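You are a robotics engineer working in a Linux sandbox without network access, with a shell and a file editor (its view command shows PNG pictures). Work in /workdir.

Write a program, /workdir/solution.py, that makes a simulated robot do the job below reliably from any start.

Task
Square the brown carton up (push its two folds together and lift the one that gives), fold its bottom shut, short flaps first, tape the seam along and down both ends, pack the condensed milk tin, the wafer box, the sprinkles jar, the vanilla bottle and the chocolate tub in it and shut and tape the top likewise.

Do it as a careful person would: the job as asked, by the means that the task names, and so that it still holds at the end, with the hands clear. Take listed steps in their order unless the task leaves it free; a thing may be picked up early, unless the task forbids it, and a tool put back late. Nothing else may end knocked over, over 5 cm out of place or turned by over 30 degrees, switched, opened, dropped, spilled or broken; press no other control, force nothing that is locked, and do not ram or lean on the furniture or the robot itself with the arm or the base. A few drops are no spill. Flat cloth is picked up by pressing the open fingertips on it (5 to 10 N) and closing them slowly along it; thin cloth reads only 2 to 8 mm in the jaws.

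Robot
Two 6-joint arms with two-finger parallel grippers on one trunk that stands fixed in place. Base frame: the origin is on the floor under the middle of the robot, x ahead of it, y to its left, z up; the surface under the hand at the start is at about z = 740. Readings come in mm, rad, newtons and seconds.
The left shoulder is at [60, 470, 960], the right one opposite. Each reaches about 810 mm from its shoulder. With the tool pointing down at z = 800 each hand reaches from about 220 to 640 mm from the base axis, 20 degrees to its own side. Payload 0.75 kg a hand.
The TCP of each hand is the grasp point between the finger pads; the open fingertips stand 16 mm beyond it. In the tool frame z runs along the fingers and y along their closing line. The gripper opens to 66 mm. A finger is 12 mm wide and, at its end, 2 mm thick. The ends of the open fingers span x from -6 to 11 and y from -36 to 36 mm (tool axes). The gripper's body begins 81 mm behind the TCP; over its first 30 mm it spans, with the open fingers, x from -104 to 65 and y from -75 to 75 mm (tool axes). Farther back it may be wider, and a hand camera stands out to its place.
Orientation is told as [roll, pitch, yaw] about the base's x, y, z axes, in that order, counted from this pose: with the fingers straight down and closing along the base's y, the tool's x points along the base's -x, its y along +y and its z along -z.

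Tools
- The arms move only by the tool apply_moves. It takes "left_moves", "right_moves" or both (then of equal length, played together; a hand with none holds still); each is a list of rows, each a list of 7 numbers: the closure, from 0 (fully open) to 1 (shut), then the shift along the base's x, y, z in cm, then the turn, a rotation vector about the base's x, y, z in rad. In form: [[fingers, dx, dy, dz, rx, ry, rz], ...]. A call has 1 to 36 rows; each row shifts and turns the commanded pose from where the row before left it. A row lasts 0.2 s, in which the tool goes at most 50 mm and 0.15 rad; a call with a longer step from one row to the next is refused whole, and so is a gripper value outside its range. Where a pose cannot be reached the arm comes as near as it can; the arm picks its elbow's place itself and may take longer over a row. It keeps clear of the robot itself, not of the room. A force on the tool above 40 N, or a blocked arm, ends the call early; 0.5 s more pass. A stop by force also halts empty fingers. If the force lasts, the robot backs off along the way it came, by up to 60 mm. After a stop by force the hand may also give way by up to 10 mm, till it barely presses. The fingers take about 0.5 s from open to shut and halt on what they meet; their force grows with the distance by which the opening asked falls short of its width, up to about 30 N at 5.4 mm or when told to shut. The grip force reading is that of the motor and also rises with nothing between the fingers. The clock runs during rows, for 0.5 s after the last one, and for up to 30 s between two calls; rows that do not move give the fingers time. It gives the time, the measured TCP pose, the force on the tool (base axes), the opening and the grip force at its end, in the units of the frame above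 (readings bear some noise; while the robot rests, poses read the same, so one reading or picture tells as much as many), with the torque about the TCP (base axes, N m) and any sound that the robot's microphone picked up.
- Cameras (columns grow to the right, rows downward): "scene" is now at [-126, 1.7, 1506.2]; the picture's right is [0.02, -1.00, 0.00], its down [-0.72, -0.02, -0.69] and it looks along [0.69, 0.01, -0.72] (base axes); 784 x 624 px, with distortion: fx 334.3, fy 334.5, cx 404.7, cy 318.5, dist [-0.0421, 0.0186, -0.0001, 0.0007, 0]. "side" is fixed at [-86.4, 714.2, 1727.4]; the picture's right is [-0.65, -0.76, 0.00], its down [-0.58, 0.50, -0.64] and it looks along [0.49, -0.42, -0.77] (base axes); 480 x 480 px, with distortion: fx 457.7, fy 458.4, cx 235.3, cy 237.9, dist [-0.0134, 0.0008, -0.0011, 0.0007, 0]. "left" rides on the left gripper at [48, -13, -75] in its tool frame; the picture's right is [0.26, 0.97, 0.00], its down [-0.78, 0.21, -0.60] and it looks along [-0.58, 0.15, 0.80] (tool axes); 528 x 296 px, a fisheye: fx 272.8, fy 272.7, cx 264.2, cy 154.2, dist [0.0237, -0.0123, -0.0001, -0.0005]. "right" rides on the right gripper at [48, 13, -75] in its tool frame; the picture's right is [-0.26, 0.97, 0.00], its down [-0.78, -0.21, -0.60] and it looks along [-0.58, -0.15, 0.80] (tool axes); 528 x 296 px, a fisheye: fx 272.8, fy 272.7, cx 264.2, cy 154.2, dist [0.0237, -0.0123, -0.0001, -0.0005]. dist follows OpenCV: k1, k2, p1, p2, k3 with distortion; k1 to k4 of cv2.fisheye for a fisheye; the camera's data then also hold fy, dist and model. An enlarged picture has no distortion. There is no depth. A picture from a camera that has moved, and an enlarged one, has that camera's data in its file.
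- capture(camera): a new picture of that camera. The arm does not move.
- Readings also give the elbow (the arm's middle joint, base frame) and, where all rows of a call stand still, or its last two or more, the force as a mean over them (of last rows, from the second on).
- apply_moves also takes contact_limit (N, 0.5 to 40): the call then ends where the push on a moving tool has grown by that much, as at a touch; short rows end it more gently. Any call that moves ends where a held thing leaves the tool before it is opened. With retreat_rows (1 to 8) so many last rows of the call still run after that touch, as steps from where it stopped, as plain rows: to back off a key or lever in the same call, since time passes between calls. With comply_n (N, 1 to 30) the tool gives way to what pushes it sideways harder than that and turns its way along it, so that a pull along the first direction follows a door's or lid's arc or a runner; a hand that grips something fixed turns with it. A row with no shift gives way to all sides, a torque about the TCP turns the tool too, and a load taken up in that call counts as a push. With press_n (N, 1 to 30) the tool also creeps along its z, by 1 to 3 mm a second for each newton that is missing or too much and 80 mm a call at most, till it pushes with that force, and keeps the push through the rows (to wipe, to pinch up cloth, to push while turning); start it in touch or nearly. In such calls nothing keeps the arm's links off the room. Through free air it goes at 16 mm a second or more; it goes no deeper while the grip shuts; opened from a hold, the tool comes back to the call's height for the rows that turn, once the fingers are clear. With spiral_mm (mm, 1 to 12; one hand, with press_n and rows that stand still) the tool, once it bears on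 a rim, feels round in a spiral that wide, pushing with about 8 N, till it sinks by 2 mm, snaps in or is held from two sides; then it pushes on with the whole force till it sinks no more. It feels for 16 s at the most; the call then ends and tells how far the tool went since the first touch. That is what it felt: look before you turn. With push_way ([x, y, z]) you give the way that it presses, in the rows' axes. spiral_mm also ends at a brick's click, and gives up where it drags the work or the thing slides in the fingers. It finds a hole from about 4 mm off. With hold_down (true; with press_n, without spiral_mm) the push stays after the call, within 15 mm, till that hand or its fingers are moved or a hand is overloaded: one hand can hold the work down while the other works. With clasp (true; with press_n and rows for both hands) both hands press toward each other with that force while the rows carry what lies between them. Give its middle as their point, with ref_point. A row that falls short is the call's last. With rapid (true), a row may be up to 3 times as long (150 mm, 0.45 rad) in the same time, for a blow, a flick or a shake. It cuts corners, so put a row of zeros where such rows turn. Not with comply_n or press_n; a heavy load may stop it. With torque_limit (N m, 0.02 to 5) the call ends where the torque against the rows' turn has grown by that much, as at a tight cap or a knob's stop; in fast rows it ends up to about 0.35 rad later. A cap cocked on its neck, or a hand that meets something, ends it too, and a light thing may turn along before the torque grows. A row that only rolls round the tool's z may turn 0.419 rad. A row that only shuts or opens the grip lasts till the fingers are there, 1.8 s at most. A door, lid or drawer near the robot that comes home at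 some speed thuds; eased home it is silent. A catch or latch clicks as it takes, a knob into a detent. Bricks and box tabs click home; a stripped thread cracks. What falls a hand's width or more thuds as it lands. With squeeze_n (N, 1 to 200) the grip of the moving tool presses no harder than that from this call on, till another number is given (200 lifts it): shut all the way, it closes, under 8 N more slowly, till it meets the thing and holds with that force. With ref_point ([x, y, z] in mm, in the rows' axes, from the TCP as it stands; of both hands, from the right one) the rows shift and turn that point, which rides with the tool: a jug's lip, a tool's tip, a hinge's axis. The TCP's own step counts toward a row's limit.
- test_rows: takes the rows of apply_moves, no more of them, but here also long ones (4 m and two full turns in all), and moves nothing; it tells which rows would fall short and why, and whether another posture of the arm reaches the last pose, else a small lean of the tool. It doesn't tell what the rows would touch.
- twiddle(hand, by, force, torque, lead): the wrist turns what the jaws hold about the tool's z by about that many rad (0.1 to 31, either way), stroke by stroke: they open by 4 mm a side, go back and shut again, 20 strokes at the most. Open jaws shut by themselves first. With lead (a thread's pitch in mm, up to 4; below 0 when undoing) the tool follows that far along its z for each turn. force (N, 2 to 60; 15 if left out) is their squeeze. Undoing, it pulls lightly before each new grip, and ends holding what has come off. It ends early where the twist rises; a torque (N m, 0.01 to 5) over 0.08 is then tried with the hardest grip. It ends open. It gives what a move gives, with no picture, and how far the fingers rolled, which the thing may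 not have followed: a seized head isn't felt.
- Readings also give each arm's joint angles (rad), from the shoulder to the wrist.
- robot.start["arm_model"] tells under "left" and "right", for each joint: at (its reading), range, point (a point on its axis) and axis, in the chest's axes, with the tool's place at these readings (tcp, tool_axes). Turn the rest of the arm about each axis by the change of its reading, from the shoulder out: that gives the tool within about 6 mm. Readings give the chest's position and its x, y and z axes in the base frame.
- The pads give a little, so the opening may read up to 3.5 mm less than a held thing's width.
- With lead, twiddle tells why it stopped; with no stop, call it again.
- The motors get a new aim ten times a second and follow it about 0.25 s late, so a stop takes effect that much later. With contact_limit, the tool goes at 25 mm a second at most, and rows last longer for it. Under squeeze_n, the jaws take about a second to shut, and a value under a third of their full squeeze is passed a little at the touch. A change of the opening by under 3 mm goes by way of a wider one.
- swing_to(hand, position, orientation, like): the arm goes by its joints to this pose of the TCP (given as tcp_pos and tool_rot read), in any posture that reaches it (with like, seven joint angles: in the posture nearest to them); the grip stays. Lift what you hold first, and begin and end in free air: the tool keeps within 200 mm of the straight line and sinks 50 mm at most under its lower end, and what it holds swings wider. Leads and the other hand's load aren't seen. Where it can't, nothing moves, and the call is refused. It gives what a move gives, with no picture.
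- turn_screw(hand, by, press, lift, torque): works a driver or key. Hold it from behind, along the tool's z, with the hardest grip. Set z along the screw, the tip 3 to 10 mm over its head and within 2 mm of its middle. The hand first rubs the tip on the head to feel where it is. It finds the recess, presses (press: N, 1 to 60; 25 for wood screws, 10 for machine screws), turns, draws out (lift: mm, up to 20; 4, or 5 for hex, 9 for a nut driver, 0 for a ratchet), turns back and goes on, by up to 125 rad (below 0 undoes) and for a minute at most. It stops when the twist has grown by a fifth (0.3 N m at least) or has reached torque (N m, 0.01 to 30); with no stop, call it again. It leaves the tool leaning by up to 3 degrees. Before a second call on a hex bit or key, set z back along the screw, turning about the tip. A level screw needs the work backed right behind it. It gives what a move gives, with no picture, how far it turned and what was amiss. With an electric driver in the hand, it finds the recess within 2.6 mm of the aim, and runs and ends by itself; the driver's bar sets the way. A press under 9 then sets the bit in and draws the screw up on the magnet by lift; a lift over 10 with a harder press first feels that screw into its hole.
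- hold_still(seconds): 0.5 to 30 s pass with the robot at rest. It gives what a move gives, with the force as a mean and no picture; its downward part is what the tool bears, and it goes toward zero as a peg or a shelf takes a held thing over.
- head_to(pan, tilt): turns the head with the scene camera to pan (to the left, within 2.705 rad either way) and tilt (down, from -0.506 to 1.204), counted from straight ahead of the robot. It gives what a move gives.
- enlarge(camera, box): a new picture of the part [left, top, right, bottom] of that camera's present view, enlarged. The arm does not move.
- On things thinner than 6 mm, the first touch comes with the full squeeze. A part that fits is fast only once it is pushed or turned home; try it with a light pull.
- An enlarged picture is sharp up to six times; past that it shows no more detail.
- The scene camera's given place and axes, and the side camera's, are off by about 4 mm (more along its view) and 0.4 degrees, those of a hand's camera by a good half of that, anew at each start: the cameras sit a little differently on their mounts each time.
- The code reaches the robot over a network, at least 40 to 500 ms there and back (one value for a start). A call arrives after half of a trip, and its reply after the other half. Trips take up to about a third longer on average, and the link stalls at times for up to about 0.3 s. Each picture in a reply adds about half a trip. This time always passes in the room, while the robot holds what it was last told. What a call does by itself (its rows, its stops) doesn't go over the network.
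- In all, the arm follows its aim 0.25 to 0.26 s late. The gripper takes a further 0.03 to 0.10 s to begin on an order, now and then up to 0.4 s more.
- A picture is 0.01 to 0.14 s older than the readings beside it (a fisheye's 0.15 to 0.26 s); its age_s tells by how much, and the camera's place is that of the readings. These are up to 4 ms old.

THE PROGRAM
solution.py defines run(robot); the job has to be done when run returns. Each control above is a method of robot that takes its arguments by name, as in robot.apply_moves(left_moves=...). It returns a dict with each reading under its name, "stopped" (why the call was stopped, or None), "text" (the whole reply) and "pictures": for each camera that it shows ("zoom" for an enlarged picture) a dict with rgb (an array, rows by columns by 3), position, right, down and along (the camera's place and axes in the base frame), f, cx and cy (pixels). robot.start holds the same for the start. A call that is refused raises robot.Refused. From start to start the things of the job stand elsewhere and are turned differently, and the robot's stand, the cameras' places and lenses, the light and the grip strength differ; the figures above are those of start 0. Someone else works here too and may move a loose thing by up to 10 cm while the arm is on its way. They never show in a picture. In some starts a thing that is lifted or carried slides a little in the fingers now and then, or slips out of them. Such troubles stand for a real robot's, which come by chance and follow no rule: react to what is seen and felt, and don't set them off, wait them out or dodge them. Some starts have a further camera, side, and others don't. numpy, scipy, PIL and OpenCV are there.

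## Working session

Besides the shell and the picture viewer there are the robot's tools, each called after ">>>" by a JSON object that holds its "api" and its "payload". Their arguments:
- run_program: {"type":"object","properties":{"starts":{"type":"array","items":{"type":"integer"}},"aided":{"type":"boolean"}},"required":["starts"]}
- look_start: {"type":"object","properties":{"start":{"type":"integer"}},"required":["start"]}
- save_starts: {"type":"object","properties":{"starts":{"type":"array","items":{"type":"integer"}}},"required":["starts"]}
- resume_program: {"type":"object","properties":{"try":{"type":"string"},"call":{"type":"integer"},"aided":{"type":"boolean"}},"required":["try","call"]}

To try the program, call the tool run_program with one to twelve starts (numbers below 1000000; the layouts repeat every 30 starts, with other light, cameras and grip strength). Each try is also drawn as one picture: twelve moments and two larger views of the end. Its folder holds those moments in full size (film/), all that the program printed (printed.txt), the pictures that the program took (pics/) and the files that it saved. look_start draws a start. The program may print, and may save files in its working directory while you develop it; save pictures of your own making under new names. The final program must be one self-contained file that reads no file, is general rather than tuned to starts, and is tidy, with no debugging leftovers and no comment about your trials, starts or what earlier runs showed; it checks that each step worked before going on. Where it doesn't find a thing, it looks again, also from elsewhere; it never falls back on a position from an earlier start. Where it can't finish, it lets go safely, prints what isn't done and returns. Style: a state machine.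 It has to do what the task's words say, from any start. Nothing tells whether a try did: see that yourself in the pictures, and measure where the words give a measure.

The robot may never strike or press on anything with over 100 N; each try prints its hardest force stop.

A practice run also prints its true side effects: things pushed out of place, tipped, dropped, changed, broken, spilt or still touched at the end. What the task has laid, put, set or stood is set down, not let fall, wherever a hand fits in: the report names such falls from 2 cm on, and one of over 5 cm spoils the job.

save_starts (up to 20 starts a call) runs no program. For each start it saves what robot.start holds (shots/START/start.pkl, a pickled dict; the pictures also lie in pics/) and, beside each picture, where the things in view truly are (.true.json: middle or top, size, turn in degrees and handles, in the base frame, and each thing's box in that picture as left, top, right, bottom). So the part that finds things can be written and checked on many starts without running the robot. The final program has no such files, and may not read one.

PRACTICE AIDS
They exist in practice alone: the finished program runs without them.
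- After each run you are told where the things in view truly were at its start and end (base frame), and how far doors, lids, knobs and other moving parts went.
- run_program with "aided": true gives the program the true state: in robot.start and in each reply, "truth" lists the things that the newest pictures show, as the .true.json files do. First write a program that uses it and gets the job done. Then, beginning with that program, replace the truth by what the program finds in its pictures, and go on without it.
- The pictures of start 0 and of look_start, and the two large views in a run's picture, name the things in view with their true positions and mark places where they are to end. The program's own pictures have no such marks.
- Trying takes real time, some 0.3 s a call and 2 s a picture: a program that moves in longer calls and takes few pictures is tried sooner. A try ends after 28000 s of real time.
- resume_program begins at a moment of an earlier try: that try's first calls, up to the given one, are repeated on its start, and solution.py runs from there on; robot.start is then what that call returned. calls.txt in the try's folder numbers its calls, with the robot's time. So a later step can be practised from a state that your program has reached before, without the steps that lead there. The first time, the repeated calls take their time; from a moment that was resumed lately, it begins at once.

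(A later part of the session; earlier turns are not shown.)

View /workdir/v/a.jpg

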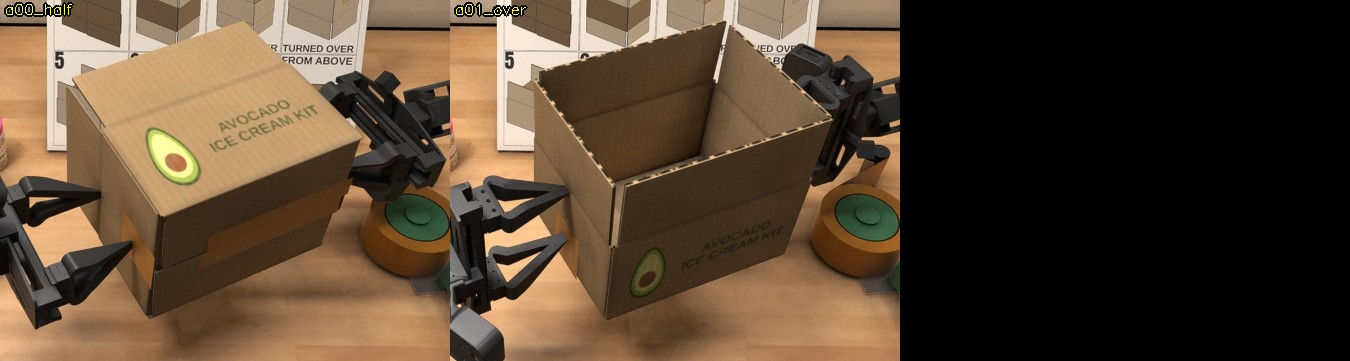

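```bash
cd /workdir; ls dev; cat dev/kin.py dev/arm.py
```

```text
arm.py
c1.pkl
c1.py
c2.pkl
c2.py
dbg.py
e1.py
e10.py
e11.py
e12.py
e13.py
e14.py
e15.py
e16.py
e17.py
e18.py
e19.py
e2.py
e20.py
e21.py
e22.py
e23.py
e24.py
e3.py
e4.py
e5.py
e6.py
e7.py
e8.py
e9.py
f1.py
f2.py
f3.py
f4.py
f5.py
f6.py
kin.py
last
lib.py
m.py
mk
mont.py
mot.py
plot.py
rect.py
reg.py
t1.py
t2.py
t3.py
top.py
import numpy as np
import cv2
from scipy.spatial.transform import Rotation as Rot

TOOL_DOWN = np.diag([-1.0, 1.0, -1.0])


def unit(v):
    v = np.asarray(v, float)
    return v / np.linalg.norm(v)


def turn(axis, angle):
    return cv2.Rodrigues(unit(axis) * angle)[0]


def rpy_to_axes(rpy):
    return Rot.from_euler('xyz', rpy).as_matrix() @ TOOL_DOWN


def axes_to_rpy(R):
    return Rot.from_matrix(R @ TOOL_DOWN).as_euler('xyz')


def tool_axes(z, x):
    z = unit(z)
    x = unit(np.asarray(x, float) - z * np.dot(x, z))
    return np.column_stack([x, np.cross(z, x), z])


class Cam:
    def __init__(self, pic):
        self.rgb = pic.get('rgb')
        self.pos = np.array(pic['position'], float)
        u, _, vt = np.linalg.svd(np.column_stack([pic['right'], pic['down'], pic['along']]))
        self.R = u @ vt
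        self.f = np.array([pic['f'], pic.get('fy', pic['f'])], float)
        self.c = np.array([pic['cx'], pic['cy']], float)
        self.dist = np.array(pic['dist'], float) if pic.get('dist') is not None else None
        self.fisheye = pic.get('model') == 'fisheye'

    def project(self, P):
        q = (np.asarray(P, float) - self.pos) @ self.R
        if self.fisheye:
            r = np.hypot(q[..., 0], q[..., 1]) + 1e-9
            t = np.arctan2(r, q[..., 2])
            k = self.dist
            td = t * (1 + k[0] * t**2 + k[1] * t**4 + k[2] * t**6 + k[3] * t**8)
            return q[..., :2] * (td / r)[..., None] * self.f + self.c
        x, y = q[..., 0] / q[..., 2], q[..., 1] / q[..., 2]
        if self.dist is not None:
            k1, k2, p1, p2, k3 = self.dist
            r2 = x * x + y * y
            s = 1 + k1 * r2 + k2 * r2**2 + k3 * r2**3
            x, y = x * s + 2 * p1 * x * y + p2 * (r2 + 2 * x * x), y * s + p1 * (r2 + 2 * y * y) + 2 * p2 * x * y
        return np.stack([x, y], -1) * self.f + self.c

    def rays(self, uv):
        uv = np.asarray(uv, float)
        n = ((uv - self.c) / self.f).reshape(-1, 1, 2)
        if self.fisheye:
            n = cv2.fisheye.undistortPoints(n, np.eye(3), self.dist)
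        elif self.dist is not None:
            n = cv2.undistortPoints(n, np.eye(3), self.dist)
        n = n.reshape(uv.shape)
        d = np.concatenate([n, np.ones(uv.shape[:-1] + (1,))], -1) @ self.R.T
        return d / np.linalg.norm(d, axis=-1, keepdims=True)

    def on_level(self, uv, z):
        d = self.rays(uv)
        return self.pos + d * ((z - self.pos[2]) / d[..., 2])[..., None]


SHOULDER = {'left': np.array([60.0, 470.0, 960.0]), 'right': np.array([60.0, -470.0, 960.0])}
UPPER, FORE, HAND, CRANK = np.hypot(300, 60), 300.0, 200.0, np.arctan2(60, 300)
LOW = np.array([-3.054, -1.815, 0.035, -3.054, -1.832, -3.054])
HIGH = np.array([3.054, 1.221, 3.106, 3.054, 2.199, 3.054])
MIRROR = {'left': np.array([-1, 1, 1, -1, 1, -1.0]), 'right': np.ones(6)}
X, Y, Z = np.eye(3)


def forward(side, q):
    q = np.asarray(q) * MIRROR[side]
    R = turn(Z, q[0]) @ turn(Y, q[1])
    elbow = SHOULDER[side] + R @ [60, 0, 300]
    R = R @ turn(Y, q[2])
    wrist = elbow + R @ [0, 0, FORE]
    R = R @ turn(Z, q[3]) @ turn(Y, q[4]) @ turn(Z, q[5])
    return wrist + R @ [0, 0, HAND], R, wrist, elbow


def postures(side, p, R):
    """Both elbow-up joint solutions of a tool pose; none where the wrist is out of reach."""
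    w = p - HAND * R[:, 2] - SHOULDER[side]
    d = np.linalg.norm(w)
    if d > UPPER + FORE - 1:
        return []
    bend = np.arccos((d * d - UPPER**2 - FORE**2) / (2 * UPPER * FORE))
    lean = np.arctan2(np.hypot(w[0], w[1]), w[2]) - np.arctan2(FORE * np.sin(bend), UPPER + FORE * np.cos(bend))
    q0, q1, q2 = np.arctan2(w[1], w[0]), lean - CRANK, bend + CRANK
    M = (turn(Z, q0) @ turn(Y, q1 + q2)).T @ R
    out = []
    for s in (1, -1):
        q4 = s * np.arccos(np.clip(M[2, 2], -1, 1))
        q3, q5 = np.arctan2(s * M[1, 2], s * M[0, 2]), np.arctan2(s * M[2, 1], -s * M[2, 0])
        out.append(np.array([q0, q1, q2, q3, q4, q5]) * MIRROR[side])
    return out
```

```bash
cd /workdir; cat dev/mot.py
```

```text
SIDES = ('left', 'right')
GIVE = np.array([0.0, 3.0, 1.7, 10.0, 6.0, 14.0]) * 1e-3
DRAG = np.array([3.0, 7.5, 7.0, 4.0, 5.0, 4.5]) * 1e-3
DRAG_BY_LOAD = np.array([0.0, 1.75, 0.7, 0.0, 0.0, 0.0]) * 1e-3


class Trouble(Exception):
    """A step cannot be done as planned."""


def rotvec(R):
    return Rot.from_matrix(R).as_rotvec()


def blend(a, b, t):
    return a[0] + (b[0] - a[0]) * t, Rot.from_rotvec(rotvec(b[1] @ a[1].T) * t).as_matrix() @ a[1]


def count(a, b, shift, angle):
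    """Into how many steps the way from pose a to pose b must be cut."""
    return int(max(np.linalg.norm(b[0] - a[0]) / shift, np.linalg.norm(rotvec(b[1] @ a[1].T)) / angle)) + 1


def margin(q):
    return min((q - LOW).min(), (HIGH - q).min(), q[2] - CRANK - 0.1)


def posture(side, p, R, near=None):
    fits = [q for q in postures(side, np.asarray(p, float), R) if margin(q) > 0]
    if not fits:
        return None
    return fits[0] if near is None else min(fits, key=lambda q: np.abs(q - near).sum())


def joint_lines(side, q):
    m = MIRROR[side]
    p, R, wrist, elbow = forward(side, q)
    pitch = turn(Z, q[0] * m[0]) @ Y
    fore = unit(wrist - elbow)
    axes = np.array([Z, pitch, pitch, fore, turn(fore, q[3] * m[3]) @ pitch, R[:, 2]]) * m[:, None]
    return axes, np.array([SHOULDER[side], SHOULDER[side], elbow, wrist, wrist, wrist]), p, R


def torques(side, q, loads=()):
    """Joint torques (N m) from the arm's weight and from loads (tool point, force)."""
    axes, points, p, R = joint_lines(side, q)
    shoulder, elbow, wrist = points[1:4]
    weights = [(wrist + R @ [-10, 0, 90], -8.8 * Z), ((wrist + elbow) / 2, -8.8 * Z), (0.3 * shoulder + 0.7 * elbow, -7.8 * Z)]
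    tau = np.zeros(6)
    for (at, f), n in zip(weights + [(p + R @ a, f) for a, f in loads], [6, 3, 2] + [6] * len(loads)):
        tau[:n] += (np.cross(at - points[:n], f) * axes[:n]).sum(1) / 1000
    return tau


class Solid:
    """A box, rounded about its third axis by a radius."""

    def __init__(self, centre, half, axes=None, radius=0.0):
        self.centre, self.half = np.array(centre, float), np.array(half, float)
        self.axes, self.radius = np.eye(3) if axes is None else axes, radius

    def distance(self, P):
        d = np.abs((P - self.centre) @ self.axes) - self.half
        flat = np.linalg.norm(np.maximum(d[..., :2], 0), axis=-1) + np.minimum(d[..., :2].max(-1), 0) - self.radius
        return np.hypot(np.maximum(flat, 0), np.maximum(d[..., 2], 0)) + np.minimum(np.maximum(flat, d[..., 2]), 0)


ROBOT = [Solid([-115, 0, 640], [300, 700, 200])] + [Solid(SHOULDER[s] - 40 * Z, [0, 0, 90], radius=85) for s in SIDES]
BODY = np.array([[x, y, -88, 21] for x in (-16, 15) for y in (-58, -20, 20, 58)]
                + [[-90, 0, -116, 30], [-52, 0, -112, 20], [0, 0, -135, 38], [0, 0, -190, 35]], float)


def balls(side, q, opening=66.0, fingers=True):
    """Centres and radii of balls that cover the hand and the forearm."""
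    p, R, wrist, elbow = forward(side, q)
    local = [BODY, [[55, 14 if side == 'right' else -14, -84, 14]]]
    if fingers:
        local += [[[x, s * (opening / 2 + y), z, r] for s in (-1, 1)
                   for x, y, z, r in ((-11, 15, -48, 14), (16, 15, -48, 14), (-4, 10, -22, 10), (11, 10, -22, 10), (4, 4, -2, 8))]]
    local = np.vstack(local)
    fore = wrist + np.linspace(0.15, 1, 7)[:, None] * (elbow - wrist)
    return np.vstack([p + local[:, :3] @ R.T, fore]), np.r_[local[:, 3], [35] * 7]


def clearance(side, q, solids, **hand):
    P, r = balls(side, q, **hand)
    return min((s.distance(P) - r).min() for s in solids)


def trace(side, poses, q):
    """The joint angles along a stroke that begins in posture q; None if the arm cannot follow it."""
    out = [q]
    for a, b in zip(poses, poses[1:]):
        n = count(a, b, 40, 0.25)
        for k in range(1, n + 1):
            q = posture(side, *blend(a, b, k / n), out[-1])
            if q is None or np.abs(q - out[-1]).max() > 1.0:
                return None
            out.append(q)
    return out


def ease(side, poses, solids=(), start=None, **hand):
    """The room in mm (a radian of joint travel counts as 100) that the best posture leaves along a stroke, and that posture."""
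    best = -np.inf, None
    for q in postures(side, *poses[0][:2]) if start is None else [start]:
        path = trace(side, poses, q) if margin(q) > 0 else None
        if path:
            room = min(min(100 * margin(k), 100 * (abs(k[4]) - 0.12), clearance(side, k, ROBOT + list(solids), **hand)) for k in path)
            room = min(room, 40) + 0.01 * room - 10 * (q[4] < 0)
            if room > best[0]:
                best = room, q
    return best


class Arm:
    """What is known of one arm: its calibration, its goal and the command that leads there."""

    def __init__(self, side):
        self.side = side
        self.offset = np.zeros(6)
        self.trim = np.zeros(6)
        self.way = np.zeros(6)
        self.loads = []
        self.grip = 0.0
        self.q = self.command = None

    def steer(self, q):
        """The pose to command so that the soft joints come to stand at the true angles q."""
        self.way = np.clip(self.way + (q - self.q) / 0.004, -1, 1)
        tau = torques(self.side, q, self.loads)
        lag = GIVE * tau - self.way * (DRAG + DRAG_BY_LOAD * np.abs(tau))
        self.q = q
        return forward(self.side, q - self.offset - lag + self.trim)[:2]

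    def row(self, p, R, grip):
        """The row that takes the command to this pose."""
        shift, spin = np.round((p - self.command[0]) / 10, 2), np.round(rotvec(R @ self.command[1].T), 3)
        self.command, self.grip = (self.command[0] + 10 * shift, Rot.from_rotvec(spin).as_matrix() @ self.command[1]), grip
        return [float(grip), *shift.tolist(), *spin.tolist()]


class Arms:
    """Both arms, moved through true tool poses."""

    def __init__(self, robot):
        self.robot = robot
        self.last = robot.start
        self.arm = {s: Arm(s) for s in SIDES}

    def reading(self, side):
        return np.array(self.last[side + '_tcp_pos'], float), rpy_to_axes(self.last[side + '_tool_rot'])

    def joints(self, side):
        return np.delete(self.last[side + '_joint angles'], 2) + self.arm[side].offset

    def pose(self, side):
        return forward(side, self.joints(side))[:2]

    def goal(self, side):
        return forward(side, self.arm[side].q)[:2]

    def force(self, side):
        return np.array(self.last[side + '_contact_force'], float)

    def opening(self, side):
        return self.last[side + '_opening']

    def adopt(self, side):
        arm = self.arm[side]
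        arm.command, arm.q, arm.trim = self.reading(side), self.joints(side), np.zeros(6)

    def swing(self, side, q):
        """Go to the joint angles q by an absolute command, which the relative rows then count from."""
        arm = self.arm[side]
        arm.trim = np.zeros(6)
        command = arm.steer(q)
        self.last = self.robot.swing_to(hand=side, position=command[0].tolist(), orientation=axes_to_rpy(command[1]).tolist(),
                                        like=np.insert(q - arm.offset, 2, 0).tolist())
        arm.command = command

    def play(self, frames, rest=0, **options):
        """Run through frames, each a dict of (joint angles, closure) by side. False if stopped early."""
        sides = list(frames[0])
        steps = [{s: (*self.arm[s].command, self.arm[s].grip) for s in sides}]
        for frame in frames:
            old, new = steps[-1], {s: (*self.arm[s].steer(q), grip) for s, (q, grip) in frame.items()}
            n = max(count(old[s], new[s], 49, 0.147) for s in sides)
            steps += [{s: (*blend(old[s], new[s], (k + 1) / n), new[s][2]) for s in sides} for k in range(n)]
        steps += [steps[-1]] * rest
        for first in range(0, len(steps) - 1, 36):
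            part = steps[first + 1:first + 37]
            rows = {s + '_moves': [self.arm[s].row(*step[s]) for step in part] for s in sides}
            self.last = self.robot.apply_moves(**rows, **options)
            for s in sides:
                if np.abs(self.joints(s) - self.arm[s].q)[3:].sum() > 5 and first + 37 >= len(steps):
                    print('FLIP', s)
                    self.arm[s].q = posture(s, *self.goal(s), self.joints(s))
            why = self.last['stopped'] or next((l for l in self.last['text'].split('\n') if 'out of reach' in l), None)
            if why:
                print('STOP', why[:200])
                for s in SIDES if 'the measured one' in why else sides:
                    self.adopt(s)
                return False
        return True

    def travel(self, left=None, right=None, speed=240.0, grips=None):
        """Go through lists of joint angles, straight in joint space."""
        paths = {s: w if isinstance(w, list) else [w] for s, w in zip(SIDES, (left, right)) if w is not None}
        tracks = {}
        for s, path in paths.items():
            self.arm[s].trim = np.zeros(6)
            tracks[s] = []
            for a, b in zip([self.arm[s].q] + path, path):
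                n = max(count(forward(s, a), forward(s, b), 0.18 * speed, 0.13), int(np.abs(b - a).max() / 0.2) + 1)
                tracks[s] += list(np.linspace(a, b, n + 1)[1:])
        frames = [{s: (t[min(k, len(t) - 1)], (grips or {}).get(s, self.arm[s].grip)) for s, t in tracks.items()}
                  for k in range(max(map(len, tracks.values())))]
        if not self.play(frames):
            raise Trouble('an arm was stopped on its way')
        for s in paths:
            if np.abs(self.joints(s) - self.arm[s].q).max() > 0.5:
                print('POSTURE', s, np.degrees(self.joints(s)))
                self.swing(s, self.arm[s].q)

    def move(self, left=None, right=None, speed=150.0, spin=0.6, rest=0, **options):
        """Go straight through way points (position, axes[, closure]) of one hand or, in step, of both."""
        paths = {s: w if isinstance(w, list) else [w] for s, w in zip(SIDES, (left, right)) if w is not None}
        frames = [{s: (self.arm[s].q, self.arm[s].grip) for s in paths}]
        for i in range(max(map(len, paths.values()))):
            legs = {}
            for s, path in paths.items():
                a, w = forward(s, frames[-1][s][0]), path[min(i, len(path) - 1)]
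                b = a[0] if w[0] is None else np.asarray(w[0], float), a[1] if w[1] is None else w[1]
                legs[s] = a, b, w[2] if len(w) > 2 else frames[-1][s][1]
            n = max(count(a, b, 0.2 * speed, 0.2 * spin) for a, b, _ in legs.values())
            for k in range(1, n + 1):
                frames.append({s: (posture(s, *blend(a, b, k / n), frames[-1][s][0]), grip) for s, (a, b, grip) in legs.items()})
                for s in paths:
                    if frames[-1][s][0] is None:
                        raise Trouble(f'the {s} hand cannot reach {np.round(legs[s][1][0])}')
        return self.play(frames[1:], rest, **options)

    def settle(self, *sides, within=1.5, tries=3):
        """Trim the commands until free hands stand at their goals."""
        for _ in range(tries):
            off = [s for s in sides if np.linalg.norm(self.pose(s)[0] - self.goal(s)[0]) > within]
            if not off:
                return
            for s in off:
                self.arm[s].trim += np.clip(0.85 * (self.arm[s].q - self.joints(s)), -0.03, 0.03)
            self.move(**{s: (None, None) for s in off}, rest=1)
```

```bash
cd /workdir; cat dev/dbg.py dev/mk dev/last dev/lib.py
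```

```text
import json,pickle,time
from PIL import Image
np.set_printoptions(precision=1,suppress=True,linewidth=200)
OFF0={'left':np.radians([1.05,-0.1,0.09,-2.21,-2.22,-0.23]),'right':np.radians([0.72,0.24,-0.35,-2.54,-1.2,0.09])}
rad=np.radians
TR={};SHOW=[1]
def truth(A):
    T={t['name'].replace('brown carton ',''):t for t in A.last.get('truth',[])}
    TR.update(T)
    return T
def st(A,tag='',sides=SIDES):
    T=truth(A)
    s=' '.join(''.join(w[0] for w in n.split()).replace('bb','Bb').replace('bt','Bt')+'=%.1f'%t['now'] for n,t in sorted(T.items()) if 'now' in t and ('flap' in n and abs(t['now'])>1 or n=='back wall'))
    c=T.get('brown carton');g=T.get('green tape gun')
    if c and SHOW[0]: s+=f" C{[int(v) for v in c['centre']]} y{c['yaw']:.0f} t{c['tilt']}"
    if g and g['centre'][2]>770: s+=f" G{[int(v) for v in g['centre']]} y{g['yaw']:.0f} t{g['tilt']}"
    snd=[l for l in A.last['text'].split('\n') if 'sound' in l or 'heard' in l]
    print(tag,'t%.0f'%A.last['clock'],*[f"{x[0]}:e{A.pose(x)[0]-A.goal(x)[0]} F{A.force(x)} o{A.opening(x):.0f}" for x in sides],s,*snd)
NS=[0]
def snap(A,tag,at=(440,-90,830),size=280,cams=('scene',)):
    for cam in cams:
        if cam in SIDES:
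            r=A.robot.enlarge(camera=cam,box=[124,0,404,250])
        else:
            c=CAM0.get(cam) or CAM0.setdefault(cam,Cam(A.robot.capture(camera=cam)['pictures'][cam]))
            u=c.project(np.array(at,float));h=size*c.f[0]/np.linalg.norm(c.pos-at);H,W=c.rgb.shape[:2]
            r=A.robot.enlarge(camera=cam,box=[int(max(0,u[0]-h)),int(max(0,u[1]-h*.8)),int(min(W,u[0]+h)),int(min(H,u[1]+h*.8))])
        Image.fromarray(r['pictures']['zoom']['rgb']).save(f'a{NS[0]:02d}_{tag}.jpg',quality=92);NS[0]+=1
CAM0={};RESUME=None
def mark(A,name,**extra):
    d={s:[a.q,a.way,a.trim,*a.command,a.grip,a.loads] for s,a in A.arm.items()};d['clock']=A.last['clock'];d['name']=name;d.update(extra)
    json.dump(d,open(f'mark_{name}.json','w'),default=lambda a:a.tolist())
def begin(robot):
    A=Arms(robot)
    for s in SIDES:
        A.arm[s].offset=OFF0[s];A.adopt(s)
        A.arm[s].grip=1.0 if robot.start[s+'_grasp_force']>5 else 1-A.opening(s)/66
    if RESUME: 
        for s in SIDES:
            a=A.arm[s];d=RESUME[s];a.q,a.way,a.trim=map(np.array,d[:3]);a.command=np.array(d[3]),np.array(d[4]);a.grip=d[5];a.loads=[(np.array(u),np.array(v)) for u,v in d[6]]
    else:
        for s in SIDES: A.swing(s,A.joints(s))
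    for c in('scene','side'):
        if c in robot.start.get('pictures',{}): CAM0[c]=Cam(robot.start['pictures'][c])
    return A
def tip(p,R,*g): return (np.array(p,float)-R@[4,0,16],R,*g)
def frame(A):
    truth(A);c=TR['brown carton'];a=rad(c['yaw']);U=np.array([np.cos(a),np.sin(a),0])
    return np.array([*c['centre'][:2],740.]),U,np.cross(Z,U)
def lean(d,t): return unit(d)*np.sin(rad(t))-Z*np.cos(rad(t))
LOG=[]
_play=Arms.play
def _lp(A,*a,**k):
    r=_play(A,*a,**k)
    if r: LOG.extend((s,A.arm[s].command,np.delete(A.last[s+'_joint angles'],2),A.force(s),A.last[s+'_moment'],A.arm[s].way.copy(),A.arm[s].q-A.arm[s].offset) for s in a[0][0])
    return r
Arms.play=_lp
def run(robot):
    try: exp(begin(robot))
    except Exception:
        import traceback;print(traceback.format_exc()[-300:])
    pickle.dump(LOG,open('log.pkl','wb'));print(' '*2500)
def at(p,R,off,*g): return (np.array(p,float)-R@np.array(off,float),R,*g)
def low(p,R,g=0):
    s=-np.sign(R[2,1]);return at(p,R,[4,s*(33*(1-g)+.7),16],g)
GRIP=np.array([-195.5,39.5,0]);HOLD=turn(Y,rad(-37))@TOOL_DOWN
def gun_frame(A):
    truth(A);g=TR['green tape gun'];R=turn(Z,rad(g['yaw']))
    return np.array(g['centre'])-R@[-141.5,50.5,0],R
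def gunpose(roller,Rg,*g):
    return (np.array(roller,float)+Rg@GRIP,Rg@HOLD,*g)
def use(T,psi):
    x=-Z*np.cos(rad(psi))-T*np.sin(rad(psi));z=np.cross(Z,T)
    return np.column_stack([x,np.cross(z,x),z])
def gst(A,tag,sides=('right',)):
    g=truth(A).get('green tape gun');p,R=A.pose('right')
    if g:
        Rg=R@HOLD.T
        tag+=f" c{Rg.T@(g['centre']-p)+GRIP-[-141.5,50.5,0]} h{Rg.T@(g['handles'][0]-p)+GRIP-[-235,34,0]} foot{g['foot_top_z'][0]:.0f} M{A.last['right_moment']}"
    st(A,tag,sides)
def go(A,side,poses,**k):
    r,q=ease(side,poses,**k);print('go',side,round(max(r,-999)),None if q is None else np.degrees(q).round())
    A.travel(**{side:q})
def gap(ql,qr,ol=66,orr=66):
    a,ra=balls('left',ql,ol);b,rb=balls('right',qr,orr)
    return (np.linalg.norm(a[:,None]-b,axis=-1)-ra[:,None]-rb).min()
def backframe(A):
    truth(A);b=TR['back wall'];V=-unit(b['axis']);d=np.array(b['pivot'])-b['centre'];U=turn(V,rad(-1))@unit(d-V*(d@V))
    return np.array(b['pivot'])-55.5*V,np.column_stack([U,V,np.cross(U,V)])
def lgrip(F,W,th,r,sg,*g,s=85,b=22,t=20):
    U,V,N=W.T;th,b,t=rad([th,b,t]);w=-U*np.cos(th)-N*np.sin(th);o=-N*np.cos(th)+U*np.sin(th);e=-V*np.cos(b)+o*np.sin(b)
    return tip(F+s*w+1.75*o-r*V,tool_axes(-e*np.cos(t)+w*np.sin(t),sg*w),*g)
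class Box:
    def __init__(s,x,y,yaw,H):
        s.C=np.array([x,y,H],float);s.a=turn(Z,rad(yaw))@X;s.b=np.cross(Z,s.a)
    def P(s,a,b,z): return s.C+a*s.a+b*s.b+z*Z
    def flap(s,n,al,r,off=0):
        short=abs(n@s.a)>.5;al=rad(al)
        return s.C+n*(101.75 if short else 76.75)-3.5*short*Z+r*(np.cos(al)*Z-np.sin(al)*n)+(1.75+off)*(np.cos(al)*n+np.sin(al)*Z)
def finger(p,R,n,g=0):
    return at(p,R,[5,np.sign(R[:,1]@n)*33*(1-g),16],g)
def tbox(A,H=926):
    truth(A);c=TR['brown carton'];a=turn(Z,rad(c['yaw']))@X
    o=[np.array(TR[k]['centre']) for k in('back wall',) if k in TR][0]
    m=(o+c['centre'])/2;y=(c['yaw']+90)%180-90
    return Box(m[0],m[1],y,H)
def yaxes(z,y):
    z=unit(z);y=unit(y-z*(y@z));return np.column_stack([np.cross(y,z),y,z])
TIP=np.array([4,0,16.])
def hold(t): return turn(Y,rad(-t))@TOOL_DOWN@turn(Z,np.pi)
HOLD=hold(52);GRIP=np.array([-190.,34,0])
def deg(q): return np.degrees(q).round()
def ts(A,tag,B):
    T=truth(A);W=np.column_stack([B.a,B.b,Z]);c=TR.get('brown carton')
    print(tag,'e',(A.pose('right')[0]-A.goal('right')[0])@W,'F',A.force('right')@W,'C',np.int_(c['centre']),c['yaw'],c['tilt'],*[round(t['now']) for n,t in sorted(T.items()) if 'flap' in n and abs(t['now'])>5],*[l for l in A.last['text'].split('\n') if 'heard' in l])
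#!/usr/bin/env python3
# mk exp.py [run mark]: build solution.py; with a mark, embed the arm state and tell the resume call
import sys,glob,json
d='/workdir/dev/';s=''.join(open(d+f).read() for f in['kin.py','arm.py','mot.py','dbg.py',sys.argv[1]])
if len(sys.argv)>2:
    r=glob.glob(f'/workdir/runs/{int(sys.argv[2]):03d}_*')[0];m=json.load(open(f'{r}/mark_{sys.argv[3]}.json'))
    s+=f'\nRESUME={m!r}\n'
    L=[l.split() for l in open(r+'/calls.txt')]
    print(r,min(L,key=lambda l:abs(float(l[1])-m['clock'])),m['clock'])
open('/workdir/solution.py','w').write(s)
#!/bin/bash
# print + montage of last run
python3 -c "from PIL import Image;Image.new(\"RGB\",(8,8)).save(\"/workdir/v/a.jpg\")"; d=$(ls -d /workdir/runs/* | tail -1); echo $d; grep -v '^ *$' $d/printed.txt | cut -c1-260 | sed 's/\[ */[/g; s/  */ /g'
ls $d/a*.jpg >/dev/null 2>&1 && /workdir/dev/m.py ${1:-4} ${2:-390} $d/a*.jpg; date
import os
for _f in ['kin','arm','mot','reg','dbg']:
    exec(open(f'/workdir/dev/{_f}.py').read())
import pickle,json,glob,sys
from PIL import Image
np.set_printoptions(precision=2,suppress=True,linewidth=200)
def load(f):
    d=json.load(open(f+'.json')); d['rgb']=np.array(Image.open(f+'.png').convert('RGB')); return Cam(d)
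def show(side,poses,**k):
    r,q=ease(side,poses,**k)
    if q is None: return 'none'
    P=np.degrees(trace(side,poses,q)).round().astype(int)
    return f'{r:.0f} '+' '.join(f'{a}..{b}' for a,b in zip(P.min(0),P.max(0)))
```

```bash
cd /workdir; for f in e13 e16 e17 e18; do echo "### $f"; cat dev/$f.py; done
```

```text
### e13
TIP=np.array([4,0,16.])
def exp(A):
    O,U,V=frame(A)
    P=lambda u,v,z:O+u*U+v*V+z*Z
    d=unit((P(-50,0,0)-SHOULDER['left'])*[1,1,0]);RL=tool_axes(lean(d,28),-d)
    RR=tool_axes(lean(-U,20),-V)
    go(A,'right',[tip(P(95,0,z),RR) for z in(130,0)]);go(A,'left',[tip(P(-60,0,z),RL) for z in(130,0)])
    A.move(left=tip(P(-60,0,30),RL,1),right=tip(P(95,0,30),RR,1))
    A.move(left=tip(P(-60,0,10),RL),right=tip(P(95,0,13),RR),speed=40)
    for s in SIDES:A.arm[s].loads=[(TIP,10*Z)]
    s=np.array([-72,-35,0])
    A.move(left=tip(P(-60,0,10)+s,RL),right=tip(P(95,0,13)+s,RR),speed=50);st(A,'drag',[])
    for k in SIDES:A.arm[k].loads=[]
    A.move(left=tip(P(-60,0,60)+s,RL),right=tip(P(95,0,60)+s,RR));O,U,V=frame(A)
    v=-40
    L=lambda u,z,t=21:at(P(u,v,z),tool_axes(lean(U,t)+.15*V,-U),[0,0,16]);R=lambda u,z:at(P(u,v,z),tool_axes(lean(-U,21)+.3*V,U),[0,0,16])
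    A.move(left=[L(-108,60),L(-108,15)],right=[R(256,70),R(256,20)])
    A.move(left=L(-105,4.5),right=R(254,10),speed=30);st(A,'down');mark(A,'down')
    A.move(left=L(-100+14,4.5),right=R(250-14,10),speed=20,rest=1);st(A,'push')
    def arc(t):
        s=np.interp(t,[20,80],[0,60]);d=np.interp(t,[8,25,50],[14,4,1]);e=np.interp(t,[20,50],[0,1.5]);a=rad(t);k=np.interp(t,[40,90],[21,45])
        return L(-100+s+d-3.5*np.sin(a),1.5+10*np.sin(rad(k)),k),R(100+s+(150-e)*np.cos(a)-d,3.5+(150-e)*np.sin(a))
    def sweep(a,b,sp):
        w=[arc(t) for t in np.linspace(a,b,int(abs(b-a)/4)+2)[1:]]
        A.move(left=[k[0] for k in w],right=[k[1] for k in w],speed=sp);st(A,f'th{b}')
    sweep(3,12,20);sweep(12,40,60);sweep(40,70,80);sweep(70,85,80);sweep(85,45,80);sweep(45,102,80)
    snap(A,'open',P(80,0,80),250);sweep(102,40,80)
    A.move(left=[L(-60,60,35),L(-100,220,30)],right=[(A.goal('right')[0]+30*U+60*Z,None)]);st(A,'tube',[]);mark(A,'tube')
    snap(A,'tube',P(80,0,80),250)
### e16
def exp(A):
    A.move(right=(None,None));F,W=backframe(A);U,V,N=W.T
    b=rad(30);e=V*np.cos(b)-Z*np.sin(b);R=tool_axes(e,U);edge=F-137*U-75*V+1.75*Z
    G=lambda d,*g:tip(edge+d*e,R,*g)
    go(A,'right',[tip(edge-30*e+60*Z,R),G(-30),G(45)])
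    A.move(right=[G(-30,0),G(45,0)],speed=80);st(A,'in',['right']);p=A.goal('right')[0]
    A.move(right=[(p+45*t*Z,R,t) for t in np.linspace(.1,1,8)],rest=2);st(A,'pinch',['right'])
    B=Box(405,-160,-45,926);a,b=B.a,B.b
    R1=tool_axes(-Z,a);S=lambda z,al=0,*g:tip(B.flap(b,al,30,-1.75)-37*a+z*Z,turn(a,rad(al))@R1,*g)
    m=blend((p,R),S(40),.4)
    A.move(right=[(p+[20,0,140],R),(np.r_[m[0][:2],1010],m[1]),S(40)],rest=2);st(A,'hang',['right']);F,W=backframe(A);print(F-B.P(100,75,40),W.T@np.column_stack([a,-Z,b])*57)
    snap(A,'hang',B.C-50*Z,250)
    A.move(right=[S(15),S(0)],speed=40);st(A,'stand',['right']);mark(A,'stand')
    RL=tool_axes(lean(a,55),-a)
    Lp=lambda al,off=0,r=50:tip(B.flap(-a,al,r,off)+10*b,RL,0)
    go(A,'left',[Lp(0,120,90),Lp(0,30),Lp(45),Lp(90)])
    A.move(left=[Lp(0,110),Lp(0,3)],speed=60);st(A,'touch',[])
    for al in(15,30,45,60,75,90):
        A.move(left=Lp(al,3),speed=40);st(A,f'al{al}',[])
    st(A,'');snap(A,'one',B.C,200);mark(A,'one')
    A.move(left=[Lp(105,3,45),Lp(115,3,45)],speed=40);st(A,'over',['left'])
    A.move(left=[Lp(90,3),Lp(45,20),Lp(0,40)],speed=60);st(A,'free',[])
### e17
def exp(A):
    A.move(right=(None,None));B=tbox(A,927);a,b=B.a,B.b
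    RL=tool_axes(lean(a,55),-a);Lp=lambda al,off=0,r=50:tip(B.flap(-a,al,r,off),RL,0)
    A.move(left=Lp(108,3,45),speed=40)
    A.move(right=(None,None,.5),rest=2);A.move(right=(A.goal('right')[0]+70*Z+25*a-10*b,tool_axes(lean(-a,10),a)));st(A,'off',[])
    B=tbox(A,927);a,b=B.a,B.b
    RR=tool_axes(lean(b,8),-b);Rp=lambda al,off=0,r=60:finger(B.flap(a,al,r,off)-b*20,RR,a)
    A.move(right=[Rp(0,25,110),Rp(0,15)])
    A.move(right=[Rp(al) for al in(0,15,30,45)],speed=50);st(A,'45',[])
    A.move(right=[Rp(60),Rp(75,0,63),Rp(90,0,66)],speed=50);st(A,'90',[])
    B=tbox(A,927);a,b=B.a,B.b
    A.move(right=tip(B.P(0,-20,-14),RR),speed=30);st(A,'span')
    RL2=tool_axes(lean(a,45),-a);Lb=lambda al,off=0,r=60:finger(B.flap(b,al,r,off)-65*a,RL2,b)
    A.move(left=[Lp(90,20),Lp(0,30,100)]);st(A,'L off',[]);mark(A,'span')
    A.move(left=[Lb(0,20,100),Lb(0,15)]);print(gap(A.joints('left'),A.joints('right')))
    for al in(15,30,50,70,90):
        A.move(left=[Lb(al-10,0,60-al/7),Lb(al,0,60-al/6)],speed=40);st(A,f'b{al}',[])
    st(A,'');snap(A,'back',B.C,180)
    A.move(right=(A.goal('right')[0]+110*Z,None),left=Lb(90,0,45));A.move(left=[Lb(90,50,45),tip(B.P(-120,40,90),RL2)]);st(A,'rest',[])
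    B=tbox(A,927);a,b=B.a,B.b
    A.move(left=[tip(B.P(-50,35,60),RL2,1),tip(B.P(-50,35,0),RL2)],speed=60);st(A,'hold',['left'])
    RF=tool_axes(lean(b,40),-b);Rf=lambda al,off=0,r=60:tip(B.flap(-b,al,r,off)+30*a,RF,0)
    go(A,'right',[Rf(0,30,110),Rf(0,20),Rf(90)])
    A.move(right=[Rf(0,20)]+[Rf(al,3) for al in(0,15,30,45)],speed=50);st(A,'f45',[])
    A.move(right=[Rf(al,3,55) for al in(60,75,90,97)],speed=50);st(A,'f90')
    A.move(right=[Rf(90,80)],left=tip(B.P(-50,35,70),RL2));st(A,'rest',[])
    A.move(right=([380,-400,1050],TOOL_DOWN),left=tip(B.P(-200,100,90),RL2,0))
    snap(A,'rest',B.C,180,('scene','side'));mark(A,'folded')
### e18
TIP=np.array([4,0,16.])
def yaxes(z,y):
    z=unit(z);y=unit(y-z*(y@z));return np.column_stack([np.cross(y,z),y,z])
def exp(A):
    A.move(right=(None,None));B=tbox(A,927);a,b=B.a,B.b
    d=turn(Z,rad(-25))@a;G=lambda:print(round(gap(A.joints('left'),A.joints('right'))),end=' ')
    RL=yaxes(lean(d,52),b-.27*Z)
    Lb=lambda al,off=0,r=56:finger(B.flap(b,al,r,off+3)-60*a,RL,-b)
    A.move(left=[Lb(0,40,110),Lb(0,30),Lb(0,10)]);G()
    A.move(left=[Lb(al) for al in(0,15,30,45,60,75,90)],speed=40);G();st(A,'b90')
    A.arm['left'].loads=[(TIP,12*Z)];A.move(left=Lb(90,0,60),rest=2);st(A,'press')
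    A.move(right=(A.goal('right')[0]+110*Z-20*b+30*a,None));G();st(A,'up',[])
    RF=tool_axes(lean(b,40),-b);Rf=lambda al,off=0,r=55:tip(B.flap(-b,al,r,off)-45*a,RF,0)
    A.move(right=[Rf(0,50,110),Rf(0,25)]);st(A,'out',[])
    B=tbox(A,927);a,b=B.a,B.b
    for al in(0,15,30,45):A.move(right=Rf(al,3),speed=50);st(A,f'f{al}',[])
    A.move(right=[Rf(al,3) for al in(60,75,90,98)],speed=50);G();st(A,'f90')
    snap(A,'shut',B.C,180);A.arm['left'].loads=[]
    A.move(right=[Rf(60,30),Rf(40,80)],left=[Lb(60,30),Lb(30,80)]);st(A,'rest',[])
    A.move(right=([380,-400,1050],TOOL_DOWN))
    snap(A,'rest',B.C,180);mark(A,'folded')
```

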